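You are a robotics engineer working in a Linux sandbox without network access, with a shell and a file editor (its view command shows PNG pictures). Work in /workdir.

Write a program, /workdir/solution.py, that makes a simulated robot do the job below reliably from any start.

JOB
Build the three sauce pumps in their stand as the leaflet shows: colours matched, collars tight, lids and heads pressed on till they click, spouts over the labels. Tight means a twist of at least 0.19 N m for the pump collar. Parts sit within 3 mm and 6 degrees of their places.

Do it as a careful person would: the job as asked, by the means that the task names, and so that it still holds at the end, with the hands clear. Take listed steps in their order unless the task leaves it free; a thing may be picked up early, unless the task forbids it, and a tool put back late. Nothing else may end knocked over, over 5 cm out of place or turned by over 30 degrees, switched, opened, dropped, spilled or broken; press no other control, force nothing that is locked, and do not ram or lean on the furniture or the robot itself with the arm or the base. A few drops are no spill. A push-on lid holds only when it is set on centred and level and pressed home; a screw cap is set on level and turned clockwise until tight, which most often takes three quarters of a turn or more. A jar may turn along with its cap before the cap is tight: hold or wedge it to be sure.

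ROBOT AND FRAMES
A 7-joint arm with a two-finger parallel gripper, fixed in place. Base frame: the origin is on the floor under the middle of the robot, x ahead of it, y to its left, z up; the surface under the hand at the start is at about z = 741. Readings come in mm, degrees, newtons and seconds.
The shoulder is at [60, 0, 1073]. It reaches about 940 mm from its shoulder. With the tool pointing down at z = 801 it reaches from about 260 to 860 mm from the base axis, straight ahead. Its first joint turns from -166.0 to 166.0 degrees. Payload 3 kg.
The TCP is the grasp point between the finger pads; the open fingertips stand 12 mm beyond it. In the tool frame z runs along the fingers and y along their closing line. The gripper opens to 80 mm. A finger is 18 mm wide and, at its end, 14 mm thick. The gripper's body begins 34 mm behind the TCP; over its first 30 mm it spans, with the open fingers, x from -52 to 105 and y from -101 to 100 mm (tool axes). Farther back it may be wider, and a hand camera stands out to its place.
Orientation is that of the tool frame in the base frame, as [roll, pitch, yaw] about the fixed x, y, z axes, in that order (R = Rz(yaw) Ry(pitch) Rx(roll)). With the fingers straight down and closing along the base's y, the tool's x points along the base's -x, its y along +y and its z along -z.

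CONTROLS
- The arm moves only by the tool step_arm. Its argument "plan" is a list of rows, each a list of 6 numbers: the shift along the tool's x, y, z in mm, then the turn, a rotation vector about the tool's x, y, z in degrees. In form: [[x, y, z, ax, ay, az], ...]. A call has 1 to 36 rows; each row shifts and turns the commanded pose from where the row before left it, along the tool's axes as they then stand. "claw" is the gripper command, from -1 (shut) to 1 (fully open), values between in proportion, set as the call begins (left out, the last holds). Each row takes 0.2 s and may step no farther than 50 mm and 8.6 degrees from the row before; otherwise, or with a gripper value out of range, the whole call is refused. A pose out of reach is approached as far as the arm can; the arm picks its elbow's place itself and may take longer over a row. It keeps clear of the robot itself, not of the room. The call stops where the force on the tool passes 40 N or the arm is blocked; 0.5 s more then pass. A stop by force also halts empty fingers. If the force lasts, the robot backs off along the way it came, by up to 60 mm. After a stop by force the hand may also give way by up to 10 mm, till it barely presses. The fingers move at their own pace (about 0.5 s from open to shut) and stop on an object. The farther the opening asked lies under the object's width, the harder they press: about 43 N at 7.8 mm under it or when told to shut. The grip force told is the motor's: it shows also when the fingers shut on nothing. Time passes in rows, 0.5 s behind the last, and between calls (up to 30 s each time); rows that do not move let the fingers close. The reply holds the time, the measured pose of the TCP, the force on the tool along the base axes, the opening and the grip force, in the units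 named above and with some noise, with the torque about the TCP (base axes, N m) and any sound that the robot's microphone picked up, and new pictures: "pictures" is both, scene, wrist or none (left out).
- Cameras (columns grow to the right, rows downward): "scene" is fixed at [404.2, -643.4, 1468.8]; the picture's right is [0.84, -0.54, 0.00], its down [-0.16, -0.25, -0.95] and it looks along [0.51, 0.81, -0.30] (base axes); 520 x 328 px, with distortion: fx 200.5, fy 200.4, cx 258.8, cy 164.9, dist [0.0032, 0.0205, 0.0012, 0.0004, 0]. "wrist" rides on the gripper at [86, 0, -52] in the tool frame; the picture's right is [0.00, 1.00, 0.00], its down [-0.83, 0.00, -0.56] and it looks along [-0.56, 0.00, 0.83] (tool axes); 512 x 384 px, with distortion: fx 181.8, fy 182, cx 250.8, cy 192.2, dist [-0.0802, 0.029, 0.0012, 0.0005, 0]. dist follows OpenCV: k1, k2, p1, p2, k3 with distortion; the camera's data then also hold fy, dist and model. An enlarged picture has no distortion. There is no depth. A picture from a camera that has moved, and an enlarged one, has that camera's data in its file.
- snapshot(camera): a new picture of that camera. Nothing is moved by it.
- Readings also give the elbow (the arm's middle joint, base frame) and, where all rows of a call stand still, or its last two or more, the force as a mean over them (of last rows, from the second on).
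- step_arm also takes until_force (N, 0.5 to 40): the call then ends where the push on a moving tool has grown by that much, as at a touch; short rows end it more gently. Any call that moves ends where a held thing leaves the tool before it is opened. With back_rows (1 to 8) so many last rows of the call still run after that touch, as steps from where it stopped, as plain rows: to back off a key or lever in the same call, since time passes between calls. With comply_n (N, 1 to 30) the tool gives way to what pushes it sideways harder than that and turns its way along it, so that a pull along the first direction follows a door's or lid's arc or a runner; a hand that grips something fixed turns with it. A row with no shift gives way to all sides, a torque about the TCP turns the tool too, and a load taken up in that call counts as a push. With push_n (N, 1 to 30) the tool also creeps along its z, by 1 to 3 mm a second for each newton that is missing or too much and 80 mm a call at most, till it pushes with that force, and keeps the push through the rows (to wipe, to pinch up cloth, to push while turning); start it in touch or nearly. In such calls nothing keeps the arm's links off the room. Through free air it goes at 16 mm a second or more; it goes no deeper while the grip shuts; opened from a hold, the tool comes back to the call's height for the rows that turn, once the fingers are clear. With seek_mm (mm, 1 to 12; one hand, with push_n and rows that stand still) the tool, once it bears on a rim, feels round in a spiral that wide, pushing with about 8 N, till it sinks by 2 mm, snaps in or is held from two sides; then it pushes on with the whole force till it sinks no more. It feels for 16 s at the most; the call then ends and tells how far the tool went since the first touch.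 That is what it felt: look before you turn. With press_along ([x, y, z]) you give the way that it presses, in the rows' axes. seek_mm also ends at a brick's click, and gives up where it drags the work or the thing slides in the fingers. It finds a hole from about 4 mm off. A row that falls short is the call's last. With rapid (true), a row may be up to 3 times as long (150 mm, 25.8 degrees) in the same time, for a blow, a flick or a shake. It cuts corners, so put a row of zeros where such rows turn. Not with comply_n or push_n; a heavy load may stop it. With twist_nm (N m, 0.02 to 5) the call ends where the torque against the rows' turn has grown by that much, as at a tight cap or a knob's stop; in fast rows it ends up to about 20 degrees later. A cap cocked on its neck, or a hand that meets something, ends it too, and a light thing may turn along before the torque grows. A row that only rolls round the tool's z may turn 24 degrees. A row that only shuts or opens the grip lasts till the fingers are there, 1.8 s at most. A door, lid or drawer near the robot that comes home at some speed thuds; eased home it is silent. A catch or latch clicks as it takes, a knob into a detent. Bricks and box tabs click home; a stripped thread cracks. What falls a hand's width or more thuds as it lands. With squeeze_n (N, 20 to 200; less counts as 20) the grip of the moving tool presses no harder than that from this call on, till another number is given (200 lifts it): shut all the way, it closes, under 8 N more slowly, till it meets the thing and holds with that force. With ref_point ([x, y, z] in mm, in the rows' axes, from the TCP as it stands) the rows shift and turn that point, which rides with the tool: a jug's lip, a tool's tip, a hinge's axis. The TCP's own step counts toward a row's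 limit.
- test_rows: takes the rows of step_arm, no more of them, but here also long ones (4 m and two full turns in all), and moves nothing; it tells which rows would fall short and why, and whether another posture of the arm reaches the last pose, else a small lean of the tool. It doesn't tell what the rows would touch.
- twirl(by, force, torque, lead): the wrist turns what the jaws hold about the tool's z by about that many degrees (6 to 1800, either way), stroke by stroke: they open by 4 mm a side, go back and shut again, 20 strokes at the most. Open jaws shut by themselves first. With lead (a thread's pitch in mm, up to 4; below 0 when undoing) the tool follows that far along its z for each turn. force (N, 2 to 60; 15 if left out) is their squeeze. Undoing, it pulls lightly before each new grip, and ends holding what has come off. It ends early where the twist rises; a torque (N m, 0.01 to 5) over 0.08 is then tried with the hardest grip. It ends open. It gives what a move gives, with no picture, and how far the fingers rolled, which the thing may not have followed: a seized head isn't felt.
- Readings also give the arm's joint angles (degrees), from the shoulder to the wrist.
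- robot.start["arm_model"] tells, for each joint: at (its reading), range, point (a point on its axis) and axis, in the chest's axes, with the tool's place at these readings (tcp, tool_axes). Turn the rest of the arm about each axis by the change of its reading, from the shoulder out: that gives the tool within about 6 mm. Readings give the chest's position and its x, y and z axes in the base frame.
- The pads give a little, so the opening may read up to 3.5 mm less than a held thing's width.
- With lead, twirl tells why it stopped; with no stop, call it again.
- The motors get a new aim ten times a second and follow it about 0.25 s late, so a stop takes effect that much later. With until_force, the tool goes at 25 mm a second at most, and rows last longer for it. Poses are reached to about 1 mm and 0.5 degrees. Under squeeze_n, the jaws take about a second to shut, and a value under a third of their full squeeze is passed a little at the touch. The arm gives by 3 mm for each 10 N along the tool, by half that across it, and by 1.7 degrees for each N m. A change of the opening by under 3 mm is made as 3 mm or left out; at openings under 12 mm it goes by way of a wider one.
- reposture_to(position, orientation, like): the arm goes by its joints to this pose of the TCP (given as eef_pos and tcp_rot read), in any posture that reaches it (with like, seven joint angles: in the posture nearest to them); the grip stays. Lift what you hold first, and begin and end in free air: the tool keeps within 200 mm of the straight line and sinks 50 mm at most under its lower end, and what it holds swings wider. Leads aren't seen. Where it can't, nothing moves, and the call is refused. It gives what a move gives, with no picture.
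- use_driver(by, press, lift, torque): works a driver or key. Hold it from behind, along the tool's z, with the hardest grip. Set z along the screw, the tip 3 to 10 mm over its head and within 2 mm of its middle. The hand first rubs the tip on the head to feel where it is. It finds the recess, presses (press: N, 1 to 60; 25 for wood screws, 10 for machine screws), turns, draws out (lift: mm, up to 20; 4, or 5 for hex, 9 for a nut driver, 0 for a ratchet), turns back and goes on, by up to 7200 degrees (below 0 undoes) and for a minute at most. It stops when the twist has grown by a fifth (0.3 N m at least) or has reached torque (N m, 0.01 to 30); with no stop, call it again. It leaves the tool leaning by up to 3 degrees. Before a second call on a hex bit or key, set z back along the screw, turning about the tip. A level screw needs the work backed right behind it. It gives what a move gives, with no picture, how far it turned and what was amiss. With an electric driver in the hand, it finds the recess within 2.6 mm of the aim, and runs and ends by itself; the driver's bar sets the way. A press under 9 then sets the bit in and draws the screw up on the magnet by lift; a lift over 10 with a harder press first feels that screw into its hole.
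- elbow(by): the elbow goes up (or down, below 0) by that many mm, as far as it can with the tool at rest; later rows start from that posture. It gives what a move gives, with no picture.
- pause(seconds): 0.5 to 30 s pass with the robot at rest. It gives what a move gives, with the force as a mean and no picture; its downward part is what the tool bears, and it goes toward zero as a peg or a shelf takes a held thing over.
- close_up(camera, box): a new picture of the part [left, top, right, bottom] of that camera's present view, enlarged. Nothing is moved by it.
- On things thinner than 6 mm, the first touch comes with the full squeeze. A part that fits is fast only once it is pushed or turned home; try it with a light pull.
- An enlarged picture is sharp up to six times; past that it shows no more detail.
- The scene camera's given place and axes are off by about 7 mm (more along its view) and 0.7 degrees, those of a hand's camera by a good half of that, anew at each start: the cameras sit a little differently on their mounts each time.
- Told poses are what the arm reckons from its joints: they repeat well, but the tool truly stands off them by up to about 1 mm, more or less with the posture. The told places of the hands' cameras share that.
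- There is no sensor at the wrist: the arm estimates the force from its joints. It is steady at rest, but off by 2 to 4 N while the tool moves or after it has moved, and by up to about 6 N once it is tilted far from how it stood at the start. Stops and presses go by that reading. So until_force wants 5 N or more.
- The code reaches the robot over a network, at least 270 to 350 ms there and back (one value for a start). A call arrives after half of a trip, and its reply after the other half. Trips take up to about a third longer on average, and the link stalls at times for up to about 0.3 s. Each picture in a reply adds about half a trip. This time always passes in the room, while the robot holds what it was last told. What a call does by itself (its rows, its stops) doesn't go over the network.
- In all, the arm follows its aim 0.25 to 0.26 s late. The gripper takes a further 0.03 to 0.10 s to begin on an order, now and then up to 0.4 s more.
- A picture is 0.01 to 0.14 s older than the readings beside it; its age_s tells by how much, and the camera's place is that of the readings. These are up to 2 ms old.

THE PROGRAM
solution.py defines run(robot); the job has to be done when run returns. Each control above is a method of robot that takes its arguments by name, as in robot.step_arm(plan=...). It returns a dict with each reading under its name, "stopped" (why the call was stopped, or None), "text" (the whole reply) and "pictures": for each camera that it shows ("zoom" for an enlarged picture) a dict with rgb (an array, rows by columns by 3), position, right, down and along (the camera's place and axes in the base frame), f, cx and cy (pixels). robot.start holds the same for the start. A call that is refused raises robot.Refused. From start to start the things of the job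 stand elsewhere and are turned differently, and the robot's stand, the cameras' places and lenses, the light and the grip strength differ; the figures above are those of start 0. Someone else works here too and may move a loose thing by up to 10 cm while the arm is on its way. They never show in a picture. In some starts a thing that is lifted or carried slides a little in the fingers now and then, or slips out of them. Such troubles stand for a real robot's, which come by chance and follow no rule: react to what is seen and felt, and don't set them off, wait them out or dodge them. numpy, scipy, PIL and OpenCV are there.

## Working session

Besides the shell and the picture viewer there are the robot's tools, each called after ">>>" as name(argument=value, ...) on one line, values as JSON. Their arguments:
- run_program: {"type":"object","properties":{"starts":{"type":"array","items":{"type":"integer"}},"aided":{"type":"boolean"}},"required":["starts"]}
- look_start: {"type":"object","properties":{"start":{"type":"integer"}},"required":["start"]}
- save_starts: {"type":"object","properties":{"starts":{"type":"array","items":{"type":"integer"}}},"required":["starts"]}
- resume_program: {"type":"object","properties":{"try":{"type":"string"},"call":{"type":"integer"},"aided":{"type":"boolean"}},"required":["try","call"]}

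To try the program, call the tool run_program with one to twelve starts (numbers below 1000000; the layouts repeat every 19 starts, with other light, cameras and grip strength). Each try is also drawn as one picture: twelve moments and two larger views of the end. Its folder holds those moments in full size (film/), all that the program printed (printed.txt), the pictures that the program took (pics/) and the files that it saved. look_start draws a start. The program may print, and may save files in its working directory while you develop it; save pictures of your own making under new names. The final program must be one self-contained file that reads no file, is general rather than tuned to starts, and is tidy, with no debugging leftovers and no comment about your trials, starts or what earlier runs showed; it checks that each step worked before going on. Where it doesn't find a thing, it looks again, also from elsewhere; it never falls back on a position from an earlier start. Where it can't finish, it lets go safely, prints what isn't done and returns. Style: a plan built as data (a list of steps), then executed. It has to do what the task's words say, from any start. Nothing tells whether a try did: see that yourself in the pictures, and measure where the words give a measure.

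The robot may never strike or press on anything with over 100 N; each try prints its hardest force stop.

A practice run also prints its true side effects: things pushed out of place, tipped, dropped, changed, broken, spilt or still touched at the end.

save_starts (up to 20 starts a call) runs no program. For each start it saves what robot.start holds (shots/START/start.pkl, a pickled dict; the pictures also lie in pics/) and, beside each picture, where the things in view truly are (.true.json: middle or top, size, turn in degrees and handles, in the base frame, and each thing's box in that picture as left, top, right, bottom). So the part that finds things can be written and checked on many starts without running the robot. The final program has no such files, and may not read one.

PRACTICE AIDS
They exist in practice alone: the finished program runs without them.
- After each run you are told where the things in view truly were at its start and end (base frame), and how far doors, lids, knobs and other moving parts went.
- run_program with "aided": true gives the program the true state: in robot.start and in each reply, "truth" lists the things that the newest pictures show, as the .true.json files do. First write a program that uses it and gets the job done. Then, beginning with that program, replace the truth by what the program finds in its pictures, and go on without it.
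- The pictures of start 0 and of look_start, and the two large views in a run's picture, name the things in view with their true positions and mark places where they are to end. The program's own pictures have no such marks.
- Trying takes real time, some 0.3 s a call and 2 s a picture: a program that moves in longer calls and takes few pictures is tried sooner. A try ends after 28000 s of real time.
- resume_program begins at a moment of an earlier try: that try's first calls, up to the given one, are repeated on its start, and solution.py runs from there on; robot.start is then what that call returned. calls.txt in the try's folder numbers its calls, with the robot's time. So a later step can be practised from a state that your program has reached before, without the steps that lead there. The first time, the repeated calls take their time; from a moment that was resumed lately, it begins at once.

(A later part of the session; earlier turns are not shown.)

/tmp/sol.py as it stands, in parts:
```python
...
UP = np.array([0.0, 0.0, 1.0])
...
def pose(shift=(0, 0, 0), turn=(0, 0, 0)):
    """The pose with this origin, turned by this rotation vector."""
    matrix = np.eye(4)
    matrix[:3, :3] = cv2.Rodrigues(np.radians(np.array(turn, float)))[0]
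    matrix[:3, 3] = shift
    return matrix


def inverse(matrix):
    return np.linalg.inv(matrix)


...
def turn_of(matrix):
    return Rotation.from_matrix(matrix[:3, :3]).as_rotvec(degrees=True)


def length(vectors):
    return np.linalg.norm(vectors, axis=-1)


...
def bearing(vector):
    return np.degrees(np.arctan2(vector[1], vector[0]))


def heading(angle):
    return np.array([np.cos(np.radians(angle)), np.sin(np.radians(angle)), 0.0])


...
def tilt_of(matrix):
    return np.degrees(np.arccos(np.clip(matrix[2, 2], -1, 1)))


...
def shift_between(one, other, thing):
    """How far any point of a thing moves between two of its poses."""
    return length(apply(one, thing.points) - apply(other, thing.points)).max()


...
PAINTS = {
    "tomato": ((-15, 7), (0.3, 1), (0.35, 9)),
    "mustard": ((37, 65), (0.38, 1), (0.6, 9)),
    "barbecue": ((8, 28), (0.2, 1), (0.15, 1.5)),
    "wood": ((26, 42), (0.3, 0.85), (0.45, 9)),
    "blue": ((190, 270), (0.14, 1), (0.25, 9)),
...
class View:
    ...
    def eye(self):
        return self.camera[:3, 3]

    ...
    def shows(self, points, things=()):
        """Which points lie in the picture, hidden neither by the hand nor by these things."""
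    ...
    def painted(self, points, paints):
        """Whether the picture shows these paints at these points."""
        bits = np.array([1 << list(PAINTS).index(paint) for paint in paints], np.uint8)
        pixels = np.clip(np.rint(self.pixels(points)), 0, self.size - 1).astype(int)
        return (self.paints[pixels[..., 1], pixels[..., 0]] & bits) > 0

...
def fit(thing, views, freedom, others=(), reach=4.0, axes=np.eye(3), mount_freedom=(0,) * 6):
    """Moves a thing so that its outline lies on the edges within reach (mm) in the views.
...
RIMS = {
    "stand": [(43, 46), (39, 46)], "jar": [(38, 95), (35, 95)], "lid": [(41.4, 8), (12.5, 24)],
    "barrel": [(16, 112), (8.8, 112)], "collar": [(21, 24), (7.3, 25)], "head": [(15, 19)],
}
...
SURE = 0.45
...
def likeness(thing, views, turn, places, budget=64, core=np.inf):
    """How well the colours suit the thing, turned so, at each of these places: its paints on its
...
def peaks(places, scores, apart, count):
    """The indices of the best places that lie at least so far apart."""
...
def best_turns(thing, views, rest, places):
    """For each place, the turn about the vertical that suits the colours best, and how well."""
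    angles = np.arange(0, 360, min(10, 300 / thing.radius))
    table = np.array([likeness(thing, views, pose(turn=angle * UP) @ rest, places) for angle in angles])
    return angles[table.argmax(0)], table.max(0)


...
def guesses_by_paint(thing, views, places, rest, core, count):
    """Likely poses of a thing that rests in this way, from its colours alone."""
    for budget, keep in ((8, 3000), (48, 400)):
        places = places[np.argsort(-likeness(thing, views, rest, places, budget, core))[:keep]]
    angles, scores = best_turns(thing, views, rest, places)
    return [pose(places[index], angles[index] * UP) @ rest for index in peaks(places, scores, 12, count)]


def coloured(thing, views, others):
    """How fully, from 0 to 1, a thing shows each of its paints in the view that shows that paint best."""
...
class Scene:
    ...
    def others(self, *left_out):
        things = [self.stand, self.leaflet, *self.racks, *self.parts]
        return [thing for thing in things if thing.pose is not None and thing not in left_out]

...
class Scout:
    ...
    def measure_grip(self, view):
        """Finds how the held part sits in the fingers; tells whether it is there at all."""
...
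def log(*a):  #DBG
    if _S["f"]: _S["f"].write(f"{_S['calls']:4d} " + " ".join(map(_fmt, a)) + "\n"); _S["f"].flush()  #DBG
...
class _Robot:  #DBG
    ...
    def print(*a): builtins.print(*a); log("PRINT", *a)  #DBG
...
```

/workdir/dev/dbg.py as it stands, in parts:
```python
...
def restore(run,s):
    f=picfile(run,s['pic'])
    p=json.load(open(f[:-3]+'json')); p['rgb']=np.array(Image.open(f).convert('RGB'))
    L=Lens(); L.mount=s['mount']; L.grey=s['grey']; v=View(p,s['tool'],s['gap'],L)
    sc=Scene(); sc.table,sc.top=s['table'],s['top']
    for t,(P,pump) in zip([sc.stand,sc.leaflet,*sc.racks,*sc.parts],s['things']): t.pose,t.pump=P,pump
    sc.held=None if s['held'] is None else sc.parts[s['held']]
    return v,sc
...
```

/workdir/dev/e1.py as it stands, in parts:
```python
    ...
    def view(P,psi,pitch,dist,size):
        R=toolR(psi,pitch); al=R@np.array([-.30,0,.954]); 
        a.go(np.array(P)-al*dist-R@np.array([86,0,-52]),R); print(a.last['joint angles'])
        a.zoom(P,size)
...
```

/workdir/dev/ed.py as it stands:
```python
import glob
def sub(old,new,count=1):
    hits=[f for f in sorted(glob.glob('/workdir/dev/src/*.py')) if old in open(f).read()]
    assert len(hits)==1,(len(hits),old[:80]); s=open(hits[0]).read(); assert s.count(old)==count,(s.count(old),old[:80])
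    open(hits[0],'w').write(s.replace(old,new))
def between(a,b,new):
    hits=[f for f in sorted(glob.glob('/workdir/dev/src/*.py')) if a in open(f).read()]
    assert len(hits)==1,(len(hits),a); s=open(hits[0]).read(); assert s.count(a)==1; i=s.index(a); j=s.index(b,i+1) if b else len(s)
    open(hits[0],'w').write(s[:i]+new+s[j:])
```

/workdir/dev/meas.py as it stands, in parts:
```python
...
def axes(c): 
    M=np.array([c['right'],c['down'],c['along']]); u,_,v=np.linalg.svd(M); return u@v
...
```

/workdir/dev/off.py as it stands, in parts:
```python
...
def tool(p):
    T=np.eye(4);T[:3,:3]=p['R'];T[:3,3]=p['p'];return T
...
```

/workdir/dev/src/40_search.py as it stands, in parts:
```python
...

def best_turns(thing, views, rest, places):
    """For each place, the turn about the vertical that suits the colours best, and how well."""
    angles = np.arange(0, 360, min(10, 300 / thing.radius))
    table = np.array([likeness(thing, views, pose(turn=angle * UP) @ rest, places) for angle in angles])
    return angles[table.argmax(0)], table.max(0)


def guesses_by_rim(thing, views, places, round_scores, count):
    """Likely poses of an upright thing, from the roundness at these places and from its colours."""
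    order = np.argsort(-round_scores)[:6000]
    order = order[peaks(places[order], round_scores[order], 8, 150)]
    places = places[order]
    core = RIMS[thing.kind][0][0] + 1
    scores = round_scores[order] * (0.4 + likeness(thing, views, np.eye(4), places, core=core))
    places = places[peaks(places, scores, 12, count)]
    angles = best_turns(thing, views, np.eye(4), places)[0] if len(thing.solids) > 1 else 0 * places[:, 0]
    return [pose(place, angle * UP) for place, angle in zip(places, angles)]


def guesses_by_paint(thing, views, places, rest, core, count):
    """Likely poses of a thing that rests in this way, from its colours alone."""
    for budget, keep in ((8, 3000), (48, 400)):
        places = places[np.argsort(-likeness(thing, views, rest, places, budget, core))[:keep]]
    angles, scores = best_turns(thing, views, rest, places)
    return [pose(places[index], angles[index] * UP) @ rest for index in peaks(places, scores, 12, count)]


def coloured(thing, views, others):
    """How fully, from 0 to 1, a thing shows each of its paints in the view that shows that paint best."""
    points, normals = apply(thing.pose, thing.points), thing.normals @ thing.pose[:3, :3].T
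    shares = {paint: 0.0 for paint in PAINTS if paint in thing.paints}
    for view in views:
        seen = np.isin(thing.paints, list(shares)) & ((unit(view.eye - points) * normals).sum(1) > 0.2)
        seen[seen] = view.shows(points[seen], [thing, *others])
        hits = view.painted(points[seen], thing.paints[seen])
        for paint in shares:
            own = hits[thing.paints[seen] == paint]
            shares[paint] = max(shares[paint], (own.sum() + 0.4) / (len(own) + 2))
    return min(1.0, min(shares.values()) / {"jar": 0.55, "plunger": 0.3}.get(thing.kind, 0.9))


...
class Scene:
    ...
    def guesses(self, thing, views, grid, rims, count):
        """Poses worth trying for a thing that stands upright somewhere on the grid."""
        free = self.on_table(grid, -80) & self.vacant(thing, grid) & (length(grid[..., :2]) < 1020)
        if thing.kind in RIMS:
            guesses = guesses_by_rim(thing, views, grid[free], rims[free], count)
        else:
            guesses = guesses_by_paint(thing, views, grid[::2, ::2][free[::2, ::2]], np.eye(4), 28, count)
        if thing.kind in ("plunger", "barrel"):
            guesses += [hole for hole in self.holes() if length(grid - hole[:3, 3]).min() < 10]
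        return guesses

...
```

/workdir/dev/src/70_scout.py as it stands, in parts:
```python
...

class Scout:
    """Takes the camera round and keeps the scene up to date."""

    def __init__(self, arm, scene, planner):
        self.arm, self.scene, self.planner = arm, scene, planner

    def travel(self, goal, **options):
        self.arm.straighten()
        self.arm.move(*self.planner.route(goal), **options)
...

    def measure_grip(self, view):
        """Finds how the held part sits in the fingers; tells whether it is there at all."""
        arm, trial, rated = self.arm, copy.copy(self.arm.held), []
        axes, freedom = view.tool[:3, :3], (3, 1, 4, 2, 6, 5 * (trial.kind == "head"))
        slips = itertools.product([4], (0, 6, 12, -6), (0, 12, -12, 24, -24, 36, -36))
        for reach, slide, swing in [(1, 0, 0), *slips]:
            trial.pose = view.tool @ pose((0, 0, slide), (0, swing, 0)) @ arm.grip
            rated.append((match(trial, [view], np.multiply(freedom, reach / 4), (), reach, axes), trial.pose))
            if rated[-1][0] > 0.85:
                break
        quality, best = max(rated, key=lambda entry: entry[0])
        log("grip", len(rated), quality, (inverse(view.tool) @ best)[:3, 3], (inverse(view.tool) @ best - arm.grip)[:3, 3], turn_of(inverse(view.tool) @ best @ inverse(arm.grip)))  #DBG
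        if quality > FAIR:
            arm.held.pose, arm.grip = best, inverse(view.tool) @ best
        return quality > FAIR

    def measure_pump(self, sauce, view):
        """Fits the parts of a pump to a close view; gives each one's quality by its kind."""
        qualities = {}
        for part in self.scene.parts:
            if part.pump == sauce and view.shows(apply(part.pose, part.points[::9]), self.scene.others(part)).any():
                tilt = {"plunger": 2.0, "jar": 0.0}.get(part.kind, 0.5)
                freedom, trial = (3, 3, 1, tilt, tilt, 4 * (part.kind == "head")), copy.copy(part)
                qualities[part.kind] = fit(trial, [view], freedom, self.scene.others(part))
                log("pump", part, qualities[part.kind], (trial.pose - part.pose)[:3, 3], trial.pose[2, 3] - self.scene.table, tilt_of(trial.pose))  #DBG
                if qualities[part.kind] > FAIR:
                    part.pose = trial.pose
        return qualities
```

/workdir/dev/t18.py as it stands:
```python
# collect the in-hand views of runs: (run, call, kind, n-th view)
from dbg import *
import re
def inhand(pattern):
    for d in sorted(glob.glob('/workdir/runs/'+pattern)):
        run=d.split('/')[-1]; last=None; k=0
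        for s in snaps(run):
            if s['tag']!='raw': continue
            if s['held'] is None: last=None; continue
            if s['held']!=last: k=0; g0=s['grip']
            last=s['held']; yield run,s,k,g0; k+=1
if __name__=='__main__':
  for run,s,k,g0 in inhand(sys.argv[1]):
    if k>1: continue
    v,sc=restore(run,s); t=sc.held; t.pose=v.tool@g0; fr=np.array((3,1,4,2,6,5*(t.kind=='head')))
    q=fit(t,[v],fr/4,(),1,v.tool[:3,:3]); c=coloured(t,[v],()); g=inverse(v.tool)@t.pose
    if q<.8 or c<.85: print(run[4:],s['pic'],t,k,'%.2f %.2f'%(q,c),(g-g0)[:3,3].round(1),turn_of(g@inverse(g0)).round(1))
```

```bash
cd /workdir/dev && cp -r src /workdir/dev/src_021 && python3 - <<'E'
from ed import *
# ---- search
between('''def guesses_by_paint''','''def coloured''','''def guesses_by_paint(thing, views, places, count):
    """Likely poses of an upright thing, from its colours alone."""
    for budget, keep in ((8, 3000), (48, 400)):
        places = places[np.argsort(-likeness(thing, views, np.eye(4), places, budget, 28))[:keep]]
    angles, scores = best_turns(thing, views, places)
    return [pose(places[index], angles[index] * UP) for index in peaks(places, scores, 12, count)]


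def guesses_fallen(thing, views, places, count):
    """Likely poses of a thing that may lie in any way, its painted piece at one of these places in space."""
    paints = [paint for paint in PAINTS if paint in thing.paints]
    piece = thing.points[np.isin(thing.paints, paints) & (length(thing.points[:, :2]) < RIMS.get(thing.kind, [[9]])[0][0] + 1)]
    middle, radius = piece.mean(0), length(np.ptp(piece, axis=0)[1:]) / 2
    ring = np.array([(radius + 8) * heading(angle) for angle in range(0, 360, 45)])
    votes = sum(view.shows(places) * (view.painted(places[:, None], paints).any(1) - 0.4) for view in views)
    places = places[votes > 0.7]
    alone = sum(view.shows(places) * view.painted(places[:, None], paints).any(1)
                * (1 - view.painted((places[:, None] + ring)[:, :, None], paints).any(2).mean(1)) for view in views)
    spins = range(0, 360, 30 if thing.kind == "head" else 360)
    turns = [pose(turn=tilt * heading(angle)) @ pose(-middle, spin * UP) for tilt in range(0, 181, 30) for spin in spins
             for angle in np.linspace(0, 360, 1 + int(radius * np.sin(np.radians(tilt))), endpoint=False)]
    guesses = []
    for blob in peaks(places, alone, radius + 10, count):
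        near = np.flatnonzero(length(places - places[blob]) < radius + 10)
        near = places[near[np.argsort(-alone[near])[:int(15 * radius)]]]
        table = np.array([likeness(thing, views, turn, near, 32) for turn in turns])
        guesses += [pose(near[table[index].argmax()]) @ turns[index] for index in np.argsort(-table.max(1))[:12]]
    return guesses


''')
sub('''def best_turns(thing, views, rest, places):''','''def best_turns(thing, views, places):''')
sub('''pose(turn=angle * UP) @ rest, places) for angle''','''pose(turn=angle * UP), places) for angle''')
sub('''best_turns(thing, views, np.eye(4), places)''','''best_turns(thing, views, places)''')
sub('''[free[::2, ::2]], np.eye(4), 28, count)''','''[free[::2, ::2]], count)''')
# ---- in-hand and pump measures
between('''    def measure_grip''',None,'''    def measure_grip(self, view):
        """Finds how the held part sits in the fingers, which may press a lid oval; tells whether it is seen there."""
        arm, trial, rated = self.arm, copy.copy(self.arm.held), []
        squashes = (1, 0.975, 0.95, 0.93) if trial.kind == "lid" else [1]
        for slip in slips_of(trial):
            start = slip @ arm.grip
            for squash in squashes:
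                shape = inverse(start) @ np.diag([1, squash, 1, 1]) @ start
                trial.pose = view.tool @ start @ shape
                quality = fit(trial, [view], (3, 2, 4, 2, 5, 8 * (trial.kind == "head")), axes=view.tool[:3, :3])
                quality *= min(1, 0.45 + coloured(trial, [view], ()))
                grip = inverse(view.tool) @ trial.pose @ inverse(shape)
                rated.append((quality - 0.01 * min(12, shift_between(grip, arm.grip, trial)), quality, grip))
            _, quality, grip = max(rated, key=lambda entry: entry[0])
            if quality > 0.88:
                break
        log("grip", len(rated), quality, grip[:3, 3], (grip - arm.grip)[:3, 3], turn_of(grip @ inverse(arm.grip)))  #DBG
        self.last = len(rated), quality  #DBG
        if quality > SURE:
            arm.held.pose, arm.grip = view.tool @ grip, grip
        return quality > SURE

    def measure_pump(self, sauce, view):
        """Fits a pump to a close view, first as a whole by its widest part; tells whether it is seen."""
        scene = self.scene
        parts = [part for part in scene.parts if part.pump == sauce]
        widest = parts[:2][-1] if parts else scene.stand
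        trial = copy.copy(widest)
        quality = fit(trial, [view], (4, 4, 1, 0, 0, 0) if parts else (4, 4, 0, 0, 0, 0.3), scene.others(widest), 5)
        log("pump", widest, quality, (trial.pose - widest.pose)[:3, 3], trial.pose[2, 3] - scene.table)  #DBG
        if quality < SURE:
            return False
        rise, widest.pose = (trial.pose - widest.pose)[2, 3], trial.pose
        for part in (part for part in parts if part is not widest):
            part.pose = pose((*widest.pose[:2, 3], part.pose[2, 3] + rise), bearing(part.pose[:, 0]) * UP)
        for part in parts[2:]:
            trial, (reach, *freedom) = copy.copy(part), PLAY[part.kind]
            quality = fit(trial, [view], freedom, scene.others(part), reach)
            if quality > 0: log("pump", part, quality, (trial.pose - part.pose)[:3, 3], trial.pose[2, 3] - scene.table, tilt_of(trial.pose))  #DBG
            if quality > SURE:
                part.pose = trial.pose
        return True


''')
sub('''class Scout:''','''# How far a built-in part may be off its pump: in all, and along and about the axes.
PLAY = {"barrel": (1.5, 0.7, 0.7, 0.3, 0, 0, 0), "plunger": (2, 0.5, 0.5, 0.3, 0.7, 0.7, 0),
        "collar": (3, 0.5, 0.5, 3, 0.3, 0.3, 0), "head": (4, 1, 1, 0.5, 0, 0, 6)}


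def slips_of(part):
    """Ways in which a part may have moved in the fingers, the smallest first."""
    ways = itertools.product((0, 2, -2), (0, 5, -5, 10, 15, 21), (0, 10, -10, 20, -20, 32, -32),
                             (0, 8, -8) if part.kind == "head" else [0])
    return [pose((0, aside, slide), (0, swing, spin)) for aside, slide, swing, spin in sorted(ways, key=np.linalg.norm)
            if not (aside and (slide or swing))]


class Scout:''')
E
cat > t21.py <<'E'
from t18 import *
import collections,time
class A: pass
D=collections.defaultdict(list); t0=time.time()
for run,s,k,g0 in inhand(sys.argv[1]):
    if k>1: continue
    v,sc=restore(run,s); a=A(); a.held=t=sc.held; a.grip=g0 if k==0 else prev; S=Scout(a,sc,None); g1=a.grip
    ok=S.measure_grip(v); prev=a.grip; d=np.r_[(prev-g1)[:3,3],turn_of(prev@inverse(g1))]; D[t.kind,k].append(np.r_[d,S.last])
    if S.last[1]<.75 or (k and (length(d[:3])>1.2 or length(d[3:])>2.5)) or length(d[:3])>4.5 or length(d[3:5])>4: print(run[4:],s['pic'],t,k,S.last[0],'%.2f'%S.last[1],d.round(1))
for k,L in sorted(D.items()): print(k,np.median(L,0).round(1),np.percentile(np.abs(L),80,axis=0)[:6].round(1))
print(time.time()-t0)
E
python3 t21.py '021_*'
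```

```text
start1 250 plunger 1 1 0.89 [-0.4 -1.   1.8  0.1  0.4  0. ]
start1 626 barbecue head 0 132 0.65 [  0.2  -4.9  -6.9   4.9 -40.6  18.5]
start1 628 barbecue head 1 132 0.69 [ 3.1  3.   2.1 -2.6 19.3 -5.3]
start10 49 tomato jar 0 1 0.96 [ 0.7 -0.8  4.9  1.2  0.5  0. ]
start11 580 tomato head 0 1 0.94 [ 7.2  0.2 -0.8  0.   1.3  3.9]
start12 308 plunger 1 44 0.87 [ 0.4 -0.3  1.1  0.1  0.8 -0. ]
start12 584 tomato head 0 1 0.91 [ 0.3  2.4 -0.8 -7.4  1.3  0.1]
start12 586 tomato head 1 1 0.92 [-0.8  0.5  0.3 -2.5 -1.5  0.9]
start14 272 plunger 0 44 0.84 [-1.3 -0.7 15.   0.5 -1.1 -0. ]
start14 274 plunger 1 1 0.95 [ 1.4 -0.1  0.2  0.1  1.3 -0. ]
start14 579 mustard head 0 13 0.92 [ 8.3 -1.4 -0.6  0.3  0.8 -4.6]
start15 73 tomato jar 0 3 0.89 [-0.1  2.2  6.2 -0.5  0.3 -0. ]
start15 109 barbecue head 0 1 0.89 [-0.2  2.2 -0.3 -8.6 -1.4 -4.9]
start15 113 barbecue head 1 1 0.92 [ 0.4  0.6  0.8 -1.3  2.7 -2. ]
start15 131 tomato lid 1 4 0.93 [-0.2  0.   1.6  0.1  0.2 -0. ]
start16 114 tomato lid 1 16 0.96 [ 0.1 -0.1  7.2  0.4  0.3 -0. ]
start16 320 collar 0 1 0.89 [-0.   2.  -0.2 -4.8  0.2  0. ]
start16 622 barbecue head 1 4 0.91 [ 1.3 -0.6  1.5  0.4  7.1  2.8]
start18 226 barrel 1 1 0.91 [ 1.3 -0.   0.2 -0.1  0.6 -0. ]
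start18 262 plunger 1 1 0.93 [-1.1  0.5  0.8 -0.2  0.4  0. ]
start18 644 barbecue head 0 132 0.85 [ 7.4  0.  -1.1  0.5 -0.2  5.8]
start7 194 barrel 1 1 0.97 [ 1.2 -0.2  0.6  0.1  0.2  0. ]
start7 393 collar 0 44 0.73 [-0.1  0.9 -0.  -0.   0.   0. ]
start7 594 barbecue head 0 132 0.81 [ 5.1  0.1 -1.1  0.2  0.8  2.7]
start7 596 barbecue head 1 2 0.88 [-1.5 -0.7  1.   0.7 -1.7  2.5]
start7 617 tomato head 1 11 0.91 [ 0.2  0.  -0.5 -0.2  3.2 -1.4]
start9 94 mustard jar 1 1 0.94 [-1.   0.4 -0.7  0.1 -0.1  0. ]
start9 169 barrel 1 1 0.98 [ 0.8  0.5  1.1 -0.1  0.2  0. ]
start9 275 collar 0 1 0.97 [ 0.4 -0.4 -1.4  4.3  0.1  0. ]
start9 574 barbecue head 1 1 0.92 [-1.8  0.4  1.  -0.9 -2.3  1. ]
start9 613 mustard head 1 1 0.88 [ 1.7  0.7  0.3 -0.2  0.7 -0.7]
('barrel', 0) [ 0.1 -0.1 -0.3  0.  -0.  -0.   1.   1. ] [0.4 0.7 0.6 0.5 0.1 0. ]
('barrel', 1) [ 0.4  0.1  0.2 -0.   0.2  0.   1.   0.9] [0.6 0.3 0.5 0.1 0.2 0. ]
('collar', 0) [-0.   0.  -0.2 -0.  -0.2  0.   1.   0.9] [0.4 0.7 0.4 0.3 0.3 0. ]
('collar', 1) [-0.1  0.1  0.2  0.   0.1  0.   1.   0.9] [0.4 0.4 0.5 0.2 0.2 0. ]
('head', 0) [ 0.2 -0.1 -0.3  0.   0.3 -0.5  1.   0.9] [1.4 1.1 0.8 1.4 1.8 2.5]
('head', 1) [-0.   0.1  0.1 -0.1  0.   0.   1.   0.9] [0.7 0.5 0.7 0.8 1.4 1. ]
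('jar', 0) [-0.1  0.1 -0.6  0.5 -0.1  0.   1.   1. ] [0.8 0.8 1.  0.7 0.2 0. ]
('jar', 1) [ 0.3  0.1  0.4  0.1  0.1 -0.   1.   1. ] [0.6 0.5 0.7 0.1 0.1 0. ]
('lid', 0) [ 0.1  0.2 -0.2 -0.   0.2  0.   4.   1. ] [0.5 0.7 0.7 0.2 0.3 0. ]
('lid', 1) [ 0.  -0.1  0.   0.   0.  -0.   4.   0.9] [0.4 0.4 0.5 0.1 0.1 0. ]
('plunger', 0) [ 0.2 -0.1 -0.3  0.1  0.3  0.   1.   0.9] [0.7 0.7 0.5 0.3 0.4 0. ]
('plunger', 1) [ 0.  -0.2  0.4  0.   0.3 -0.   1.   0.9] [0.5 0.5 0.8 0.1 0.5 0. ]
43.02500629425049
```

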